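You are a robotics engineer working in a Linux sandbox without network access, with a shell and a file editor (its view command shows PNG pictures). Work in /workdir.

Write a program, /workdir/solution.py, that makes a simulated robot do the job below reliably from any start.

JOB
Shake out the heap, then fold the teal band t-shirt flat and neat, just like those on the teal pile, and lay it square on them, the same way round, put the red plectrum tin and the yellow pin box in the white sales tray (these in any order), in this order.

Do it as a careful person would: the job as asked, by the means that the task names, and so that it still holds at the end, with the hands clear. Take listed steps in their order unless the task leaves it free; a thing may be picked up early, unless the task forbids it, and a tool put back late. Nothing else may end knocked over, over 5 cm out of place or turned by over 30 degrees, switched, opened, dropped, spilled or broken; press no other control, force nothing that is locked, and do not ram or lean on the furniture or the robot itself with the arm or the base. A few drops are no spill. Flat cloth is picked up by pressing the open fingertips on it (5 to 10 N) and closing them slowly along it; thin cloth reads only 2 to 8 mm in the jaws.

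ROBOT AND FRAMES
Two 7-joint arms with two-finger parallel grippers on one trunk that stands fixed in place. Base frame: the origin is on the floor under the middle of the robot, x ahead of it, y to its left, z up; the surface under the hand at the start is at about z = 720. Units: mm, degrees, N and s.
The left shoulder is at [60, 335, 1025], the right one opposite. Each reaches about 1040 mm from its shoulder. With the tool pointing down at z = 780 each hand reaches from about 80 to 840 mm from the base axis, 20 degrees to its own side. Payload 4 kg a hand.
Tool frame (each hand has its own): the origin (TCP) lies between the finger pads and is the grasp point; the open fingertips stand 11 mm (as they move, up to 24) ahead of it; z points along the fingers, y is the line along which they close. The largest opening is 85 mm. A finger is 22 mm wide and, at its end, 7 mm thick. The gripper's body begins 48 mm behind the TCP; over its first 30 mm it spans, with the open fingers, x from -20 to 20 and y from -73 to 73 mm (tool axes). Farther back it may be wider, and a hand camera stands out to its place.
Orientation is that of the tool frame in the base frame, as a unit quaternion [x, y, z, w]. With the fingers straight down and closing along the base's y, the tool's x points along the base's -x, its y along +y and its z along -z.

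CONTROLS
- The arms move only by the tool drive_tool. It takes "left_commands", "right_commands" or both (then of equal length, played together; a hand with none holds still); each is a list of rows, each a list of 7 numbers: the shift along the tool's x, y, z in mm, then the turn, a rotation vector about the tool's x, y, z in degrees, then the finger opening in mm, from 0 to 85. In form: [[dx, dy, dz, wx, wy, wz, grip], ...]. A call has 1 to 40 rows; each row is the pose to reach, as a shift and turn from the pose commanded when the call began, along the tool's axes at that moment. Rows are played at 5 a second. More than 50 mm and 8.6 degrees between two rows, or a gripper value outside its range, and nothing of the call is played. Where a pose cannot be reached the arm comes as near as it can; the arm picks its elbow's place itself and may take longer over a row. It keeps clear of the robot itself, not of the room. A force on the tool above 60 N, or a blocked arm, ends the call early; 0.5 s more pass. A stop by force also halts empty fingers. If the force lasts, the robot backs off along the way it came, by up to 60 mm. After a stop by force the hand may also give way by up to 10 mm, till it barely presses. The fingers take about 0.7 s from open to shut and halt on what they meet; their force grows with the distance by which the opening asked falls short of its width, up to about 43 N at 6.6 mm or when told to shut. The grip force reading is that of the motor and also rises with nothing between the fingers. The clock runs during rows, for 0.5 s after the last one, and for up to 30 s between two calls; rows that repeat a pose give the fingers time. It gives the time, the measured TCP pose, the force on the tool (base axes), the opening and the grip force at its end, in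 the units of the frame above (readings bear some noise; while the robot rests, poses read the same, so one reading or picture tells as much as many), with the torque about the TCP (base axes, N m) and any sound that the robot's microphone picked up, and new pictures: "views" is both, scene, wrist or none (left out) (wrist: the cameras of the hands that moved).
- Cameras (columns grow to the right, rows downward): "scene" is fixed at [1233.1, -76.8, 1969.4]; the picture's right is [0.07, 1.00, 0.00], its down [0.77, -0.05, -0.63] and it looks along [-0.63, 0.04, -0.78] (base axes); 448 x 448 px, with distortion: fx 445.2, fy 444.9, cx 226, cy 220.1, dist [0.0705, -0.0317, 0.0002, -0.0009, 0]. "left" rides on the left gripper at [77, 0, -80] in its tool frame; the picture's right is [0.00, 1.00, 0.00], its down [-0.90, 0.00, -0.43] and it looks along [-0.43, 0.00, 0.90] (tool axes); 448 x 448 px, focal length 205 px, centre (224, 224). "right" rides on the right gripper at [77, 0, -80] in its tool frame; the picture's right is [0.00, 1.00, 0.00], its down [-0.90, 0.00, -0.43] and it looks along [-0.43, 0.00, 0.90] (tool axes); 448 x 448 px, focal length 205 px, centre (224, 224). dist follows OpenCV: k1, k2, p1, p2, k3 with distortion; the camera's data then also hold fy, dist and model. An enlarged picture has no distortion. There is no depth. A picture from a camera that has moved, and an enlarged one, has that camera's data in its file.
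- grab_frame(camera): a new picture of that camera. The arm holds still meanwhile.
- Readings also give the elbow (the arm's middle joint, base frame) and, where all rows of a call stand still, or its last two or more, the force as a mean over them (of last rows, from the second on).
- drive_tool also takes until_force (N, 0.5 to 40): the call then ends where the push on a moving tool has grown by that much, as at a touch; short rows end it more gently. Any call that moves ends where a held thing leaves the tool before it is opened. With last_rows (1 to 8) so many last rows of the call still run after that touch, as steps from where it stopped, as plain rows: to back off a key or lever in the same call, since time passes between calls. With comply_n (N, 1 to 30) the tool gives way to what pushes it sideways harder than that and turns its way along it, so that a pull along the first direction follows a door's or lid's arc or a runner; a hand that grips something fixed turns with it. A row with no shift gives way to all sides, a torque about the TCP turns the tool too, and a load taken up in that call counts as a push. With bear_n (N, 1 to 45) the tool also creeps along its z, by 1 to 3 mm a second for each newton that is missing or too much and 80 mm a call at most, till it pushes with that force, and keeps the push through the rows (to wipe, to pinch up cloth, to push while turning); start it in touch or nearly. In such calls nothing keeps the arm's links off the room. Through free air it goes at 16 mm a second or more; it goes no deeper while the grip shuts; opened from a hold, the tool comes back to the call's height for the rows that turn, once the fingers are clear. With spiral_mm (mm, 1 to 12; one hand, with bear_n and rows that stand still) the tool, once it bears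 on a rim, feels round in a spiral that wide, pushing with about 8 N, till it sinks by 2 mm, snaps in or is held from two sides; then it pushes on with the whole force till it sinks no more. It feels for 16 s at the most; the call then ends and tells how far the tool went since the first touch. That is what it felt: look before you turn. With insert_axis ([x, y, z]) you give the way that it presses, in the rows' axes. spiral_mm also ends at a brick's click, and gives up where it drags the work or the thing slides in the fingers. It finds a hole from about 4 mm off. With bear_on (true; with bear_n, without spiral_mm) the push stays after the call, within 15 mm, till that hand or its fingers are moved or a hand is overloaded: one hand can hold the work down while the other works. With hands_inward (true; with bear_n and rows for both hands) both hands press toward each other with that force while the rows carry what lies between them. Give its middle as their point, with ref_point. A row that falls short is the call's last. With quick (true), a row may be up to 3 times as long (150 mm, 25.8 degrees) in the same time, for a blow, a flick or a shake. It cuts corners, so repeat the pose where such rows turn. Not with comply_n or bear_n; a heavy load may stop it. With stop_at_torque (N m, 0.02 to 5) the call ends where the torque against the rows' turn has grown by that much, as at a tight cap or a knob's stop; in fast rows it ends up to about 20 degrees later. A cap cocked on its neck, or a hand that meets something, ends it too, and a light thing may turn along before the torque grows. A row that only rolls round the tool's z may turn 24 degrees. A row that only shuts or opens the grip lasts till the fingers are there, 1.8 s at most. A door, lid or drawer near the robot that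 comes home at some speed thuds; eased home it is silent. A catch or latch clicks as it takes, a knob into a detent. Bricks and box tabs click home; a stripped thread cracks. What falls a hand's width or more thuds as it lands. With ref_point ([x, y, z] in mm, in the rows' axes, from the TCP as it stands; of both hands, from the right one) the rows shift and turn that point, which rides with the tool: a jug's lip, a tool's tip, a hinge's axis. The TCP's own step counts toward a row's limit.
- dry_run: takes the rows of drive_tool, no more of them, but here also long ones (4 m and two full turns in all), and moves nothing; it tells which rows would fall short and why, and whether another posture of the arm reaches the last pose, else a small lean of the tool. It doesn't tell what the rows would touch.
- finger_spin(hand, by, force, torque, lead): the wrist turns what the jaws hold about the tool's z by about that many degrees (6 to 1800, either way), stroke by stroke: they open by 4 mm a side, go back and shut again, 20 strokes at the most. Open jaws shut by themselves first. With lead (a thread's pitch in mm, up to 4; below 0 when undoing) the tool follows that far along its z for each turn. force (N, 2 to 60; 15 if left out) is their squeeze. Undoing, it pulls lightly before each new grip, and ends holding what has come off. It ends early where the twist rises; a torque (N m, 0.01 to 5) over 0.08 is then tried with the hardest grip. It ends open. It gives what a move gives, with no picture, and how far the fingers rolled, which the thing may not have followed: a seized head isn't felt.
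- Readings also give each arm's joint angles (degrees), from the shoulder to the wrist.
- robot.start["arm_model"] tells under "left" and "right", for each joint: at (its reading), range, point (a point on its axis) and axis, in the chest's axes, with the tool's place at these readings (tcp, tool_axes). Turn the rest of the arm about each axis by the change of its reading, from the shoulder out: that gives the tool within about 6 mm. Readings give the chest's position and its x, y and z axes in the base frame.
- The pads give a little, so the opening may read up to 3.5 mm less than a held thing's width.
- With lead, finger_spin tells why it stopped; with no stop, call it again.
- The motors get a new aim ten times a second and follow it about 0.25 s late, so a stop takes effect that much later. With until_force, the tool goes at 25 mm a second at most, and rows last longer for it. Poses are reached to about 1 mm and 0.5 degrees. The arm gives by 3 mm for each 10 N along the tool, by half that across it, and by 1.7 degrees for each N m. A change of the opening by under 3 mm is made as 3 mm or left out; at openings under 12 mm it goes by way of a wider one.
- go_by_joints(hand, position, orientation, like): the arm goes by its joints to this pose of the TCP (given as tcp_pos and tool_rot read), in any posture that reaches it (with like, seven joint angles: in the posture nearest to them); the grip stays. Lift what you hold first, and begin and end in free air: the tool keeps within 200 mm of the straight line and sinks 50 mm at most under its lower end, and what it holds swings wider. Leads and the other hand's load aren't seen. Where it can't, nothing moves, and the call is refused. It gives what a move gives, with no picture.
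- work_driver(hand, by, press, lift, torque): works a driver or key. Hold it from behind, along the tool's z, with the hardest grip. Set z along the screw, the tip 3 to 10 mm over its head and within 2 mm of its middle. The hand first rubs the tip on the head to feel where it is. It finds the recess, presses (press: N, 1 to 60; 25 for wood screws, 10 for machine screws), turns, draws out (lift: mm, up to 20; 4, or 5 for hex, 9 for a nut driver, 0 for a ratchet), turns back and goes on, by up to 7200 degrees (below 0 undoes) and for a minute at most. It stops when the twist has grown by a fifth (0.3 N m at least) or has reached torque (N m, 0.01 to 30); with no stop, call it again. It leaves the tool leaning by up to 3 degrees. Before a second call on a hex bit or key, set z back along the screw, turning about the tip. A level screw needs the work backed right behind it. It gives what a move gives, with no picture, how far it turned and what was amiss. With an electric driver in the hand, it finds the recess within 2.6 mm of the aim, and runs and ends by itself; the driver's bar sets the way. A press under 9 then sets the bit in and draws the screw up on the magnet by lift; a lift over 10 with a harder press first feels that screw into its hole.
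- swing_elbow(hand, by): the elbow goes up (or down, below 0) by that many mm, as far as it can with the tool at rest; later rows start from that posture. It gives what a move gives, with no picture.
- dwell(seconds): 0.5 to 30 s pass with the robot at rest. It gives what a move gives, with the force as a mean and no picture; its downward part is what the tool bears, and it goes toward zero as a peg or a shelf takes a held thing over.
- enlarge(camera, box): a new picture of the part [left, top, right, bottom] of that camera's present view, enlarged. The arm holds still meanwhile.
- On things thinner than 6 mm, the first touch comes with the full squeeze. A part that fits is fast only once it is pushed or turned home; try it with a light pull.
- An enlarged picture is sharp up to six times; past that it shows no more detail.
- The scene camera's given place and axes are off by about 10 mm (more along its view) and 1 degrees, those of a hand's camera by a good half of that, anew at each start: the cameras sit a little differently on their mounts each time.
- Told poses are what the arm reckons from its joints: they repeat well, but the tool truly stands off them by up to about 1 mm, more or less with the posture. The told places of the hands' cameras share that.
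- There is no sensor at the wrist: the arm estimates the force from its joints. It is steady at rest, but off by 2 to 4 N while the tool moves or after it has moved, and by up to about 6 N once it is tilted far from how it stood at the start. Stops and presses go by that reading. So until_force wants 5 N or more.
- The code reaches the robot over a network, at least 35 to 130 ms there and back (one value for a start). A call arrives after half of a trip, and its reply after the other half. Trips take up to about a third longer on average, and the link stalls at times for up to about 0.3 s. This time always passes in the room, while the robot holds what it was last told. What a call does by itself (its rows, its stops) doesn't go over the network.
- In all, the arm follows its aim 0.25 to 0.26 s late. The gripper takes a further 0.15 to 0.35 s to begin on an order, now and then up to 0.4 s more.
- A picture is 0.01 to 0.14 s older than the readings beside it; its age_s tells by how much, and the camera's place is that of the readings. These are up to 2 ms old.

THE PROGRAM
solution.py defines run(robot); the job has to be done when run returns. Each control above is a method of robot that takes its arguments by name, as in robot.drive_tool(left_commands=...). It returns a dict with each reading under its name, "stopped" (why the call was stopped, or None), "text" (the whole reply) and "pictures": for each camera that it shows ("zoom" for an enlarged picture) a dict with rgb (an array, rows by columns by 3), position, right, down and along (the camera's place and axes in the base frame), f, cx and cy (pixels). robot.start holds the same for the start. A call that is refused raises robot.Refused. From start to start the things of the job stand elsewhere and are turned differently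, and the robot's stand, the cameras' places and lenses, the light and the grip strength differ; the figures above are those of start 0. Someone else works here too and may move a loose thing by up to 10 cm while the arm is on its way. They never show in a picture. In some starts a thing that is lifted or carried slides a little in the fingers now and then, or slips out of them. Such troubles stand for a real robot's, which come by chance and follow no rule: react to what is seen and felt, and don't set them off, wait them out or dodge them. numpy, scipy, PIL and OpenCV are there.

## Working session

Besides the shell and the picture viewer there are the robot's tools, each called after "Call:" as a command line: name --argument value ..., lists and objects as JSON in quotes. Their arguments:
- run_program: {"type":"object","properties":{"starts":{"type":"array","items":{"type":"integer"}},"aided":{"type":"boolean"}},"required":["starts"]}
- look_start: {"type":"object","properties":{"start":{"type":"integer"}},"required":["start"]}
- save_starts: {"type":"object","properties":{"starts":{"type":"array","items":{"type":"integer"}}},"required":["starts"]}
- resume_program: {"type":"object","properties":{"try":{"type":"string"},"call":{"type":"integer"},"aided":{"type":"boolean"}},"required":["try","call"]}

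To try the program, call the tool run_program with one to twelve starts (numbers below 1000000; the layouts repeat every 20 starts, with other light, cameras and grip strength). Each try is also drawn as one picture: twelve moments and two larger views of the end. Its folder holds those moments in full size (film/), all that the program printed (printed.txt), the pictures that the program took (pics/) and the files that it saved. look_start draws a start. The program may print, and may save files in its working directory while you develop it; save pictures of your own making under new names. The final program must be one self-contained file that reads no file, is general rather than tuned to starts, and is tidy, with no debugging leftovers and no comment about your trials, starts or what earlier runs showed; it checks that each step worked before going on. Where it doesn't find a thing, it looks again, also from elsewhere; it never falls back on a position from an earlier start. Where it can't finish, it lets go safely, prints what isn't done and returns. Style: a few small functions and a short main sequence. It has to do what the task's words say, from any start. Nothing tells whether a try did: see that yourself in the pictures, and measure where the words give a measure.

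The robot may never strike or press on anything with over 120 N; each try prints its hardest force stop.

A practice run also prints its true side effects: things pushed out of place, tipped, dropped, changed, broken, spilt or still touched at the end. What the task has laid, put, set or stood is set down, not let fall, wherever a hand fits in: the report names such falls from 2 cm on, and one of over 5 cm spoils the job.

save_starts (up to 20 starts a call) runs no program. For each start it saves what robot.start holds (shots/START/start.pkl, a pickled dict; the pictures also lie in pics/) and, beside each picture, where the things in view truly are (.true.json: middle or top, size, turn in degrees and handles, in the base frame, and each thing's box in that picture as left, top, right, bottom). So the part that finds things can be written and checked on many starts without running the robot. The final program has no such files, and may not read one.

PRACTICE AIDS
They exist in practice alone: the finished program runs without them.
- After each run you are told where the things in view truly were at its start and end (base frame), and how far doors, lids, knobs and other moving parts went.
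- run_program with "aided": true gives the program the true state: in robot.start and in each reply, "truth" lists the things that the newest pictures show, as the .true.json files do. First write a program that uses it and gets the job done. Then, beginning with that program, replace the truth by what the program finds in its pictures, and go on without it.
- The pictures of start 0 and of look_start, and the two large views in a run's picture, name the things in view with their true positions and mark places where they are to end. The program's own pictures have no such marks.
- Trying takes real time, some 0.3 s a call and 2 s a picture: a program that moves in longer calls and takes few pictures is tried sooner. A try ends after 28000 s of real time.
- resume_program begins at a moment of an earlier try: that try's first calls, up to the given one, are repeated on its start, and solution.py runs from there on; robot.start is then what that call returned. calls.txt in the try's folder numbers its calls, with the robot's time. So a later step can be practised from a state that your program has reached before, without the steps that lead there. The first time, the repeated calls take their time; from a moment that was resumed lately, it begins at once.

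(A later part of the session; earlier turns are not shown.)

```bash
cd /workdir; ls; ls dev dev/old; cat dev/build.sh; wc -l dev/*.py | tail -50
```

```text
dev
pics
runs
shots
solution.py
start0
tmp
v
dev:
_state.py
build.sh
calib.py
cloth.py
dbg.py
dry.py
dry2.py
e1.py
e2.py
e3.py
e4.py
e5.py
e6.py
e7.py
e8.py
e9.py
fake.py
lg.py
lib0.py
mont.py
motion.py
off.py
old
ortho.py
pm.py
shape.py
state.py
steps.py
survey1.py
survey2.py
survey3.py
t1.py
t2.py
t3.py
t4.py
t5.py
t6.py
t7.py
t8.py
things.py
vis.py
vision.py

dev/old:
_state.py
calib.py
cloth.py
dbg.py
dry.py
dry2.py
e1.py
e2.py
e3.py
e4.py
e5.py
e6.py
e7.py
e8.py
e9.py
fake.py
lg.py
lib0.py
mont.py
motion.py
off.py
ortho.py
pm.py
shape.py
state.py
survey1.py
survey2.py
survey3.py
t1.py
t2.py
t3.py
t4.py
t5.py
t6.py
t7.py
t8.py
things.py
vis.py
vision.py
cd /workdir/dev; cat motion.py vision.py calib.py survey1.py survey2.py survey3.py shape.py cloth.py things.py steps.py $* > ../solution.py
     1 dev/_state.py
    41 dev/calib.py
   356 dev/cloth.py
    82 dev/dbg.py
    41 dev/dry.py
    17 dev/dry2.py
    13 dev/e1.py
    42 dev/e2.py
    44 dev/e3.py
    86 dev/e4.py
    27 dev/e5.py
    24 dev/e6.py
    13 dev/e7.py
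    34 dev/e8.py
    23 dev/e9.py
    35 dev/fake.py
    10 dev/lg.py
    70 dev/lib0.py
    14 dev/mont.py
   167 dev/motion.py
    15 dev/off.py
    13 dev/ortho.py
     8 dev/pm.py
    98 dev/shape.py
     2 dev/state.py
   178 dev/steps.py
    16 dev/survey1.py
    38 dev/survey2.py
    89 dev/survey3.py
    13 dev/t1.py
    10 dev/t2.py
    13 dev/t3.py
    27 dev/t4.py
     7 dev/t5.py
    19 dev/t6.py
    12 dev/t7.py
    10 dev/t8.py
    57 dev/things.py
    22 dev/vis.py
   127 dev/vision.py
  1914 total
```

```bash
cd /workdir; cat dev/motion.py dev/vision.py
```

```text
from itertools import combinations, product

import cv2
import numpy as np
from scipy import ndimage, optimize
from scipy.spatial.transform import Rotation

HANDS = ("left", "right")
SIDE = {"left": 1, "right": -1}
OTHER = {"left": "right", "right": "left"}
UPPER_ARM, FOREARM, HAND_LENGTH = 421.0, 314.0, 334.0
TIPS = np.array([0.0, 0.0, 24.0])
LONGEST_REACH = 712.0
TABLE_GUESS = 720.0


class Trouble(Exception):
    """A step did not work."""


def unit(v):
    v = np.asarray(v, float)
    return v / max(np.linalg.norm(v), 1e-9)


def heading(degrees):
    return np.array([np.cos(np.radians(degrees)), np.sin(np.radians(degrees))])


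def bearing(v):
    return float(np.degrees(np.arctan2(v[1], v[0])))


def wrap(degrees):
    return (degrees + 180.0) % 360.0 - 180.0


def leftward(v):
    return np.array([-v[1], v[0]])


def at(xy, z):
    return np.array([xy[0], xy[1], z], float)


def tool_rotation(yaw, lean):
    """Fingers down, turned by yaw, then leaning so that they point toward lean (degrees, as a level vector)."""
    return (Rotation.from_rotvec([lean[1], -lean[0], 0], degrees=True)
            * Rotation.from_euler("yz", [180, yaw], degrees=True))


def finger_axis(lean):
    angle = np.radians(np.hypot(*lean))
    return at(unit(lean) * np.sin(angle), -np.cos(angle))


class Pose:
    """The place of the shut fingertips, yaw, lean and opening. What is None is kept; the lean is then chosen by reach."""

    def __init__(self, place=None, yaw=None, lean=None, grip=None, step=110.0):
        self.place, self.yaw, self.lean, self.grip, self.step = place, yaw, lean, grip, step


class Arms:
    """Moves both hands through poses given in the base frame."""

    def __init__(self, robot):
        self.robot, self.reading = robot, dict(robot.start)
        model, pictures = robot.start["arm_model"], robot.start["pictures"]
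        self.lens = {h: dict(focal=pictures[h]["f"], middle=np.array([pictures[h]["cx"], pictures[h]["cy"]]),
                             size=len(pictures[h]["rgb"])) for h in HANDS}
        chest, axes = np.array(self.reading["chest position"]), np.array(self.reading["chest axes"])
        self.shoulder = {h: chest + np.array(model[h]["point"][1]) @ axes for h in HANDS}
        self.grip = {h: 85.0 if self.opening(h) > 15 else 0.0 for h in HANDS}

    def opening(self, hand):
        return self.reading[hand + "_opening"]

    def rotation(self, hand):
        return Rotation.from_quat(self.reading[hand + "_tool_rot"])

    def place(self, hand):
        return self.reading[hand + "_tcp_pos"] + self.rotation(hand).apply(TIPS)

    def outward(self, hand, place):
        return unit(np.asarray(place)[:2] - self.shoulder[hand][:2])

    def pose(self, hand):
        rotation = self.rotation(hand)
        z = rotation.apply([0, 0, 1])
        lean = unit(z[:2]) * np.degrees(np.arccos(np.clip(-z[2], -1, 1)))
        yaw = bearing((rotation.inv() * tool_rotation(0, lean)).apply([1, 0, 0]))
        middle = bearing(self.outward(hand, self.place(hand))) + SIDE[hand] * (180 - self.reading[hand + "_joint angles"][6])
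        return Pose(self.place(hand), middle + wrap(yaw - middle), lean, self.grip[hand])

    def easy_yaw(self, hand, place, closing=None):
        """The yaw that has the camera on the far side and, if given, the fingers closing along that level line."""
        middle = bearing(self.outward(hand, place)) + SIDE[hand] * 180
        return middle if closing is None else middle + (bearing(closing) - 90 - middle + 90) % 180 - 90

    def reaches(self, hand, place, lean):
        axis = finger_axis(lean)
        arm = place - HAND_LENGTH * axis - self.shoulder[hand]
        span = np.linalg.norm(arm)
        if not 280 < span < LONGEST_REACH:
            return False
        elbow_gain = np.arccos((span ** 2 + FOREARM ** 2 - UPPER_ARM ** 2) / (2 * span * FOREARM))
        return np.degrees(np.arccos(arm @ axis / span) - 0.5 * elbow_gain) < 106

    def least_lean(self, hand, place, way=None, lean=(0, 0), most=100):
        """The lean, with as little added along way as brings place into reach; None if none does."""
        way = self.outward(hand, place) if way is None else way
        for extra in sorted(range(-min(most, 30), most + 1), key=abs):
            if self.reaches(hand, place, lean + extra * way):
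                return lean + extra * way
        return None

    def complete(self, hand, goal, before):
        place = before.place if goal.place is None else np.asarray(goal.place, float)
        lean = goal.lean if goal.lean is not None else before.lean if goal.place is None else np.zeros(2)
        leans = (self.least_lean(hand, place, lean=share * np.asarray(lean, float), most=most) for share, most in ((1, 45), (0.5, 45), (0, 100)))
        lean = next((found for found in leans if found is not None), None)
        if lean is None:
            raise Trouble(f"the {hand} hand does not reach {place.round()}")
        return Pose(place, before.yaw if goal.yaw is None else goal.yaw, lean,
                    before.grip if goal.grip is None else goal.grip, goal.step)

    def between(self, hand, a, b, share):
        place, lean = a.place + share * (b.place - a.place), a.lean + share * (b.lean - a.lean)
        eased = self.least_lean(hand, place, lean=lean)
        return Pose(place, a.yaw + share * (b.yaw - a.yaw), lean if eased is None else eased, b.grip)

    def move(self, goals, turn=20.0, **options):
        """Takes each hand through its list of poses, both in step."""
        now = {h: self.pose(h) for h in goals}
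        paths = {h: [] for h in goals}
        for k in range(max(map(len, goals.values()))):
            aim = {h: self.complete(h, g[k] if k < len(g) else Pose(), now[h]) for h, g in goals.items()}
            count = int(np.ceil(max(max(np.linalg.norm(aim[h].place - now[h].place) / aim[h].step, 1,
                                        np.hypot(aim[h].yaw - now[h].yaw, np.linalg.norm(aim[h].lean - now[h].lean)) / turn)
                                    for h in goals)))
            for h in goals:
                paths[h] += [self.between(h, now[h], aim[h], (i + 1) / count) for i in range(count)]
            now = aim
        return self.play(paths, **options)

    def play(self, paths, **options):
        if not any(k in options for k in ("bear_n", "until_force")):
            options["quick"] = True
        for first in range(0, max(map(len, paths.values())), 40):
            rows = {}
            for hand, path in paths.items():
                back, origin = self.rotation(hand).inv(), self.reading[hand + "_tcp_pos"]
                part = path[first:first + 40]
                rows[hand + "_commands"] = [[*back.apply(p.place - TIPS[2] * finger_axis(p.lean) - origin).tolist(),
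                                             *(back * tool_rotation(p.yaw, p.lean)).as_rotvec(degrees=True).tolist(),
                                             float(p.grip)] for p in part]
                self.grip[hand] = part[-1].grip
            reply = self.robot.drive_tool(views="none", **rows, **options)
            self.reading.update(reply)
            if reply["stopped"] and "until_force" not in options:
                raise Trouble(reply["stopped"])
        if options.get("quick"):
            for hand, path in paths.items():
                if np.linalg.norm(self.place(hand) - path[-1].place) > 15:
                    raise Trouble(f"the {hand} hand fell short of {path[-1].place.round()}")
        return reply


# ---------------------------------------------------------------- pictures

CAMERA_IN_TOOL = np.array([77.0, 0.0, -80.0]) - TIPS
CAMERA_AXES_IN_TOOL = np.array([[0, 1, 0], [-0.9026, 0, -0.4305], [-0.4305, 0, 0.9026]])
CELL = 2.0


class View:
    """A picture with its camera. The mount's error (shift in mm, turn in degrees, tool axes) is taken out."""

    def __init__(self, picture, hand=None, tool=None, mount=np.zeros(6)):
        self.picture, self.rgb, self.hand, self.tool = picture, picture["rgb"], hand, tool
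        self.focal, self.middle = picture["f"], np.array([picture["cx"], picture["cy"]]) - 0.5
        self.correct(mount)

    def correct(self, mount):
        self.origin = np.array(self.picture["position"], float)
        self.axes = np.array([self.picture[k] for k in ("right", "down", "along")], float)
        if self.tool is not None:
            self.origin = self.origin + self.tool.apply(mount[:3])
            self.axes = Rotation.from_rotvec(self.tool.apply(mount[3:]), degrees=True).apply(self.axes)

    def pixels(self, points):
        seen = (points - self.origin) @ self.axes.T
        return self.middle + self.focal * seen[..., :2] / np.maximum(seen[..., 2:], 1e-3)

    def rays(self, pixels):
        flat = (np.asarray(pixels, float) - self.middle) / self.focal
        return np.concatenate([flat, np.ones_like(flat[..., :1])], axis=-1) @ self.axes

    def on_level(self, pixels, z):
        rays = self.rays(pixels)
        return self.origin[:2] + rays[..., :2] * (z - self.origin[2]) / rays[..., 2:]

    def from_above(self, grid, z):
        """The picture laid on the grid at height z, and where it is neither cut off nor hidden by the fingers."""
        points = np.dstack([grid.points, np.full(grid.points.shape[:2], z)]).astype(np.float32)
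        pixels = self.pixels(points).astype(np.float32)
        shown = ((pixels > 0) & (pixels < np.array(self.rgb.shape[1::-1]) - 1)).all(axis=-1)
        if self.tool is not None:
            right, down, along = np.moveaxis((points - self.origin) @ self.tool.apply(CAMERA_AXES_IN_TOOL).T, -1, 0)
            shown &= (down < 0.1 * along) | ((np.abs(right) < 0.25 * along) & (down < 0.6 * along))
        return cv2.remap(self.rgb, pixels, None, cv2.INTER_LINEAR), shown


class Grid:
    """A square of level cells; rows run along ahead, columns to its left."""

    def __init__(self, middle, half, ahead=(1.0, 0.0), cell=CELL):
        self.cell, self.axes = cell, np.array([ahead, leftward(ahead)], float)
        self.corner = np.asarray(middle, float)[:2] - half * self.axes.sum(axis=0)
        self.points = self.place(np.moveaxis(np.indices((int(2 * half / cell),) * 2), 0, -1))

    def place(self, cells):
        return self.corner + np.asarray(cells) * self.cell @ self.axes

    def cells(self, places):
        return (np.asarray(places) - self.corner) @ self.axes.T / self.cell


def channels(rgb):
    return np.moveaxis(cv2.GaussianBlur(rgb, (3, 3), 0.7).astype(np.float32), -1, 0)


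def is_teal(rgb):
    r, g, b = channels(rgb)
    return (g - r > 0.1 * (g + r) + 3) & (b < 1.3 * g) & (b > 0.6 * g)


def is_wood(rgb):
    r, g, b = channels(rgb)
    return (r - b > 0.12 * (r + b)) & (r > 0.95 * g) & (g > 0.52 * r) & (b > 0.22 * r) & (r > 45)


def disc(radius):
    return cv2.getStructuringElement(cv2.MORPH_ELLIPSE, (2 * int(radius) + 1,) * 2)


def morph(mask, how, radius):
    return cv2.morphologyEx(mask.astype(np.uint8), how, disc(radius)) > 0


def blobs(mask, least):
    """The connected parts with at least so many cells, holes filled, the largest first."""
    count, labels, stats, _ = cv2.connectedComponentsWithStats(mask.astype(np.uint8))
    order = [i for i in np.argsort(-stats[:, cv2.CC_STAT_AREA]) if i and stats[i, cv2.CC_STAT_AREA] >= least]
    return [ndimage.binary_fill_holes(labels == i) for i in order]


class Eyes:
    """Aims the hand cameras and takes their pictures."""

    def __init__(self, arms):
        self.arms, self.mount = arms, {h: np.zeros(6) for h in HANDS}

    def view(self, hand, picture):
        return View(picture, hand, self.arms.rotation(hand), self.mount[hand])

    def whole(self, hand):
        return self.view(hand, self.arms.robot.grab_frame(camera=hand)["pictures"][hand])

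    def close_up(self, hand, target, radius):
        tool = self.arms.rotation(hand)
        rim = np.array([target + at(radius * heading(a), 0) for a in range(0, 360, 30)])
        seen = tool.inv().apply(rim - self.arms.place(hand)) - CAMERA_IN_TOOL
        seen = seen @ CAMERA_AXES_IN_TOOL.T
        lens = self.arms.lens[hand]
        pixels = lens["middle"] + lens["focal"] * seen[:, :2] / np.maximum(seen[:, 2:], 1)
        side = int(np.clip(np.ptp(pixels, axis=0).max(), lens["size"] / 6, lens["size"]))
        corner = np.clip((pixels.min(axis=0) + pixels.max(axis=0) - side) / 2, 0, lens["size"] - side).astype(int)
        reply = self.arms.robot.enlarge(camera=hand, box=[*corner.tolist(), *(corner + side).tolist()])
        return self.view(hand, reply["pictures"]["zoom"])

    def aim(self, hand, target, offset, yaw):
        """The pose with the camera at target + offset, or as near as the arm gets, looking at target."""
        camera = target + np.asarray(offset, float)
        inward = -at(self.arms.outward(hand, camera), 0)
        for back, up in sorted(product(range(-100, 500, 20), range(-100, 201, 20)), key=lambda s: np.hypot(*s)):
            spot = camera + back * inward + [0, 0, up]
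            sight = unit(target - spot)
            lean = unit(sight[:2]) * np.degrees(np.arccos(-sight[2])) - 7 * heading(yaw)
            place = spot - tool_rotation(yaw, lean).apply(CAMERA_IN_TOOL)
            if self.arms.reaches(hand, place, lean):
                return Pose(place, yaw, lean, 85)
        raise Trouble(f"the {hand} camera cannot be aimed at {target.round()}")
```

```bash
cd /workdir; cat dev/calib.py dev/survey1.py dev/survey2.py dev/survey3.py dev/shape.py
```

```text
def shared_marks(first, second, grid, z):
    """Pixels of the same marks in two views, and for those on bare wood the direction across its grain (else zero)."""
    maps, usable, wood = [], True, True
    for view in (first, second):
        rgb, shown = view.from_above(grid, z)
        tone = np.log(channels(rgb).sum(axis=0) + 20)
        maps.append(np.clip(128 + 500 * (tone - cv2.GaussianBlur(tone, (0, 0), 8)), 0, 255).astype(np.uint8))
        usable, wood = usable & morph(shown, cv2.MORPH_ERODE, 10), wood & morph(is_wood(rgb), cv2.MORPH_ERODE, 10)
    marks = cv2.goodFeaturesToTrack(maps[0], 300, 0.001, 12, mask=usable.astype(np.uint8), blockSize=9)
    if marks is None:
        return np.zeros((3, 0, 2))
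    there, found, _ = cv2.calcOpticalFlowPyrLK(*maps, marks, None, winSize=(21, 21))
    back = cv2.calcOpticalFlowPyrLK(*maps[::-1], there, None, winSize=(21, 21))[0]
    marks, there, back = (cells[:, 0, ::-1] for cells in (marks, there, back))
    index = tuple(marks.astype(int).T)
    across = wood[index][:, None] * cv2.cornerEigenValsAndVecs(maps[0], 21, 5)[index][:, [3, 2]]
    good = (found[:, 0] > 0) & (np.linalg.norm(back - marks, axis=1) < 0.3)
    good &= np.abs(((there - marks) * across).sum(axis=1)) * grid.cell < 26
    places = [np.insert(grid.place(cells[good]), 2, z, axis=1) for cells in (marks, there)]
    return first.pixels(places[0]), second.pixels(places[1]), across[good] @ grid.axes


def mount_errors(pairs, table):
    """The errors of both camera mounts that make the rays to shared marks meet, those on wood at the table."""
    def misfit(errors, slack):
        mounts, gaps = dict(zip(HANDS, errors.reshape(2, 6))), [errors / likely]
        for first, second, here, there, across in pairs:
            for view in (first, second):
                view.correct(mounts[view.hand])
            apart = ((first.on_level(here, table) - second.on_level(there, table)) * across).sum(axis=1)
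            normal = np.cross(first.rays(here), second.rays(there))
            skew = normal @ (second.origin - first.origin) / np.linalg.norm(normal, axis=1)
            gaps.append(np.arctan(np.where(across.any(axis=1), apart, skew) / slack))
        return np.concatenate(gaps)

    errors, likely = np.zeros(12), np.tile([5, 5, 5, 0.5, 0.5, 0.5], 2)
    for slack in (10, 4, 2):
        errors = optimize.least_squares(misfit, errors, args=(slack,), max_nfev=12).x
    return dict(zip(HANDS, errors.reshape(2, 6)))


def teal_things(views, table):
    """Rough places of the heap (teal with bare table round it) and the pile (teal with a board round it)."""
    grid, found = Grid((300, 0), 1200, cell=6), []
    for view in views:
        rgb, shown = view.from_above(grid, table + 55)
        wood = is_wood(rgb)
        for blob in blobs(morph(is_teal(rgb) & shown, cv2.MORPH_CLOSE, 1), 9000 / 36):
            ring = morph(blob, cv2.MORPH_DILATE, 6) & ~morph(blob, cv2.MORPH_DILATE, 1) & shown
            around = morph(blob, cv2.MORPH_DILATE, 25) & ~blob & shown
            if wood[around].mean() > 0.3:
                found.append((wood[ring].mean(), grid.points[blob].mean(axis=0)))
    bare, heap = max(found, key=lambda f: f[0], default=(0, None))
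    piles = [place for share, place in found if share < 0.6 and np.linalg.norm(place - heap) > 300]
    return (heap, np.median(piles, axis=0)) if bare > 0.6 and piles else None


def near_edge(views, heap, pile, table):
    """The direction into the table and the point of its near edge before the gap between heap and pile."""
    middle = (heap + pile) / 2
    grid = Grid(middle, 360, leftward(unit(pile - heap)) * np.sign(leftward(pile - heap) @ middle), 3)
    step, count = 0, 0
    for view in views:
        rgb, shown = view.from_above(grid, table)
        r, g, b = np.log(channels(rgb) + 6)
        shown = morph(shown & ~is_teal(rgb), cv2.MORPH_ERODE, 3)
        step, count = step + shown * np.clip(np.gradient(2 * r - b, axis=0), -0.1, 0.1), count + shown
    offsets, lines = grid.points - middle, []
    for turn in np.arange(-25, 25, 0.5):
        ahead = heading(bearing(grid.axes[0]) + turn)
        gap = np.abs(offsets @ leftward(ahead)) < 250
        rows = np.clip(offsets[gap] @ ahead / -3, 0, 120).astype(int)
        rise = np.bincount(rows, step[gap], 121) / (np.bincount(rows, count[gap], 121) + 60)
        lines += [(rise[row], -3 * (row + 0.5), ahead) for row in range(1, 120)]
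    strongest = max(line[0] for line in lines)
    first = max(depth for rise, depth, _ in lines if rise > 0.6 * strongest)
    _, depth, ahead = max((line for line in lines if line[1] > first - 20), key=lambda line: line[0])
    return ahead, middle + depth * ahead


def things_on_table(views, grid, table, bare):
    """The cells that more of the views than not show in another colour than the bare place has."""
    votes = 0
    for view in views:
        rgb, shown = view.from_above(grid, table)
        r, g, b = np.log(channels(rgb) + 4)
        sample = shown & (np.linalg.norm(grid.points - bare, axis=-1) < 120)
        if sample.any():
            warm, green = r - b, g - 0.62 * r - 0.38 * b
            glare = (g > np.median(g[sample]) + 0.1) & (warm > 0.05)
            odd = (warm < 0.5 * np.median(warm[sample])) & ~glare | (np.abs(green - np.median(green[sample])) > 0.13)
            votes = votes + shown * np.where(odd, 1.01, -1)
    return votes > 0


class Bench:
    """The table top. Places on it are told by their depth from the near edge and their distance left of the origin."""

    def __init__(self, z, ahead, origin, views):
        self.z, self.ahead, self.left, self.origin = z, ahead, leftward(ahead), origin
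        self.grid = Grid(origin + 400 * ahead, 700, ahead, 4)
        self.things = things_on_table(views, self.grid, z, origin + 150 * ahead) & (self.depth(self.grid.points) > 20)
        self.things = morph(self.things, cv2.MORPH_OPEN, 1)
        self.board = self.things

    def sort_things(self, heap, pile):
        """Forgets the heap and notes which of the other things is the board."""
        count, labels = cv2.connectedComponents(self.things.astype(np.uint8))
        near = [np.isin(labels, labels[self.things & (np.linalg.norm(self.grid.points - p, axis=-1) < 60)]) for p in (heap, pile)]
        self.things, self.board = self.things & ~near[0], ndimage.binary_fill_holes(near[1])
        self.gaps = ndimage.distance_transform_edt(~(self.things | self.board)) * self.grid.cell

    def lookup(self, layer, places):
        return ndimage.map_coordinates(layer.astype(float), np.moveaxis(self.grid.cells(places), -1, 0), order=1, mode="nearest")

    def clearance(self, places):
        return self.lookup(self.gaps, np.reshape(places, (-1, 2))).min()

    def depth(self, places):
        return (np.asarray(places)[..., :2] - self.origin) @ self.ahead

    def spot(self, depth, side):
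        return self.origin + depth * self.ahead + side * self.left

    def above(self, place, height):
        return at(place, self.z + height)


def feel_top(arms, hand, place, guess):
    """The height of the top at that place, by a light touch."""
    arms.move({hand: [Pose(at(place, guess + 100), grip=0), Pose(at(place, guess + 30))], OTHER[hand]: [rest_pose(arms, OTHER[hand], guess)]})
    start = arms.pose(hand)
    path = [Pose(start.place - [0, 0, 5 * k], start.yaw, start.lean, 0) for k in range(1, 17)]
    if not arms.play({hand: path}, until_force=7)["stopped"]:
        raise Trouble("no top was felt")
    return arms.place(hand)[2] - tip_drop(start.lean)


def tip_drop(lean):
    """How far the edge of a leaning fingertip is below its middle."""
    return 11 * np.sin(np.radians(np.hypot(*lean)))


def rest_pose(arms, hand, table):
    place = at(arms.shoulder[hand][:2] + [380, SIDE[hand] * 120], table + 380)
    return Pose(place, arms.easy_yaw(hand, place), None, 85)


def look_down(eyes, target, left, radius, hands=HANDS):
    """Close-ups of target by the hands, from either side above it."""
    arms = eyes.arms
    offset = {h: at(SIDE[h] * 170 * left * (len(hands) - 1), 200 + 0.9 * radius) for h in hands}
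    arms.move({h: [Pose(at(arms.place(h), max(arms.place(h)[2], target[2] + 110))),
                   eyes.aim(h, target, offset[h], arms.easy_yaw(h, target + offset[h], left))] for h in hands})
    return [eyes.close_up(h, target, radius) for h in hands]


def survey(arms, eyes, pictures):
    """Finds heap and pile, takes the cameras' errors out and maps the table between the two."""
    found = teal_things([eyes.view(h, pictures[h]) for h in HANDS] + [View(pictures["scene"])], TABLE_GUESS)
    if found is None:
        raise Trouble("the heap and the pile were not found")
    heap, pile = found
    middle, left = (heap + pile) / 2, unit(heap - pile) * np.sign(leftward(pile) @ heap)
    ahead = -leftward(left)
    targets = dict(zip(HANDS, sorted((heap, pile), key=lambda p: -p @ left)))
    near = {h: [] for h in HANDS}
    for turn, depth, inward in ((-90, -100, 0), (90, 50, 0), (0, 0, 110)):
        arms.move({h: [eyes.aim(h, at(p, TABLE_GUESS), at(depth * ahead - SIDE[h] * inward * left, 440),
                                arms.easy_yaw(h, p) + SIDE[h] * turn)] for h, p in targets.items()})
        for h, p in targets.items():
            near[h].append(eyes.close_up(h, at(p, TABLE_GUESS + 30), 240))
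    wide = look_down(eyes, at(middle + 40 * ahead, TABLE_GUESS), left, 360) + [eyes.whole(h) for h in HANDS]
    hand = min(HANDS, key=lambda h: abs(np.linalg.norm(middle - arms.shoulder[h][:2]) - 500))
    table = feel_top(arms, hand, middle, TABLE_GUESS)
    pairs = [(a, b, targets[h]) for h in HANDS for a, b in combinations(near[h], 2)] + [(*wide[:2], middle)]
    eyes.mount = mount_errors([(a, b, *shared_marks(a, b, Grid(p, 350), table)) for a, b, p in pairs], table)
    for view in wide:
        view.correct(eyes.mount[view.hand])
    bench = Bench(table, *near_edge(wide[2:], heap, pile, table), wide)
    bench.sort_things(heap, pile)
    return bench, heap, pile


# ---------------------------------------------------------------- the shirt's outline

HEM, HALF_WIDTH = 420.0, 156.0
HALF_SHIRT = np.array([(-1, 0), (-8, 30), (-15, 44), (-1, 60), (31, 128), (85, 250), (171, 198), (161, HALF_WIDTH),
                       (HEM, HALF_WIDTH), (HEM, 0)])
SHIRT = np.vstack([HALF_SHIRT, HALF_SHIRT[-2:0:-1] * [1, -1]])


class Frame:
    """A level frame: places are told by their distance along its axis and to the left of that."""

    def __init__(self, origin, axis):
        self.origin, self.axis, self.left = np.asarray(origin, float), unit(axis), leftward(unit(axis))

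    def spot(self, along, side):
        return self.origin + np.multiply.outer(along, self.axis) + np.multiply.outer(side, self.left)

    def local(self, places):
        return (np.asarray(places)[..., :2] - self.origin) @ np.array([self.axis, self.left]).T


class Outline:
    """The shirt as seen from above."""

    def __init__(self, views, bench, middle, height=3):
        self.grid, self.views = Grid(middle, 480, bench.ahead), views
        allowed = (bench.depth(self.grid.points) > 0) & (bench.lookup(bench.board, self.grid.points) < 0.5)
        cloth, bare, printed = False, False, []
        for view in views:
            rgb, shown = view.from_above(self.grid, bench.z + height)
            teal = is_teal(rgb) & shown & allowed
            filled = ndimage.binary_fill_holes(morph(teal, cv2.MORPH_CLOSE, 2))
            cloth, bare = cloth | filled, bare | (shown & ~filled)
            printed.append(np.sum(filled & ~teal & (rgb[..., 0] > 0.9 * rgb[..., 1])) * CELL ** 2)
        parts = blobs(morph(cloth & ~bare, cv2.MORPH_OPEN, 1), 5000 / CELL ** 2)
        if not parts:
            raise Trouble("the shirt is not in sight")
        self.mask = min(parts, key=lambda part: np.linalg.norm(self.grid.points[part].mean(axis=0) - middle))
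        self.points, self.print_shows = self.grid.points[self.mask], max(printed) > 1500
        self.inside = CELL * (ndimage.distance_transform_edt(self.mask) - ndimage.distance_transform_edt(~self.mask))

    def depth_in(self, places):
        return ndimage.map_coordinates(self.inside, np.moveaxis(self.grid.cells(places), -1, 0), order=1, mode="nearest")

    def tip(self, score):
        """The point of the cloth that scores highest, and the direction from there into the cloth."""
        corner = self.points[np.argmax(score(self.points))]
        return corner, unit(self.points[np.linalg.norm(self.points - corner, axis=1) < 50].mean(axis=0) - corner)

    def hem(self, ahead):
        """How nearly the end from which the cloth runs ahead has the shape of the hem, and the frame at its middle."""
        fits = []
        for turn in range(-40, 41):
            frame = Frame(np.zeros(2), heading(bearing(ahead) + turn))
            along, side = frame.local(self.points[::3]).T
            end = np.percentile(along, 0.5)
            band = side[along < end + 140]
            low, high = np.percentile(band, [1, 99])
            filled = 3 * len(band) * CELL ** 2 / (140 * max(high - low + 6, 2 * HALF_WIDTH - 20))
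            fits.append((filled * min(1, (2 * HALF_WIDTH + 20) / (high - low)), Frame(frame.spot(end, (low + high) / 2), frame.axis)))
        return max(fits, key=lambda fit: fit[0])

    def shirt_frame(self, hem):
        """The frame at the neck, pointing to the hem, in which the flat shirt fits this outline best."""
        rim = np.vstack([np.linspace(a, b, int(np.linalg.norm(b - a) / 8) + 1, endpoint=False)
                         for a, b in zip(SHIRT, np.roll(SHIRT, -1, axis=0))])
        rim = rim[(np.abs(rim[:, 1]) < 170) & (rim[:, 0] < HEM - 30)]

        def placed(p):
            return Frame(p[:2], heading(p[2]))

        fit = np.array([*hem.spot(HEM + 10, 0), bearing(-hem.axis)])
        for slack in (30, 10, 4):
            fit = optimize.least_squares(lambda p: np.arctan(self.depth_in(placed(p).spot(*rim.T)) / slack), fit,
                                         x_scale=[1, 1, 0.3], max_nfev=25).x
        return placed(fit)

    def edge(self, start, way):
        """The last place on the cloth, going from start along way."""
        places = start + np.outer(np.arange(0, 300.0), way)
        return places[np.argmax(self.depth_in(places) < 0)]

    def reach(self, frame, along, side):
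        """How far the cloth extends to one side of the frame's axis, about that far along it."""
        a, b = frame.local(self.points).T
        return (side * b[np.abs(a - along) < 40]).max(initial=0)


def box_round(points, axis, play=20):
    """The frame at the middle of the tightest box round the points that lies near axis, and its length and width."""
    boxes = []
    for turn in np.arange(-play, play + 0.1, 0.5):
        frame = Frame(np.zeros(2), heading(bearing(axis) + turn))
        low, high = np.percentile(frame.local(points), [1, 99], axis=0)
        boxes.append((Frame(frame.spot(*(low + high) / 2), frame.axis), (high - low) / 0.98))
    return min(boxes, key=lambda box: box[1].prod())
```

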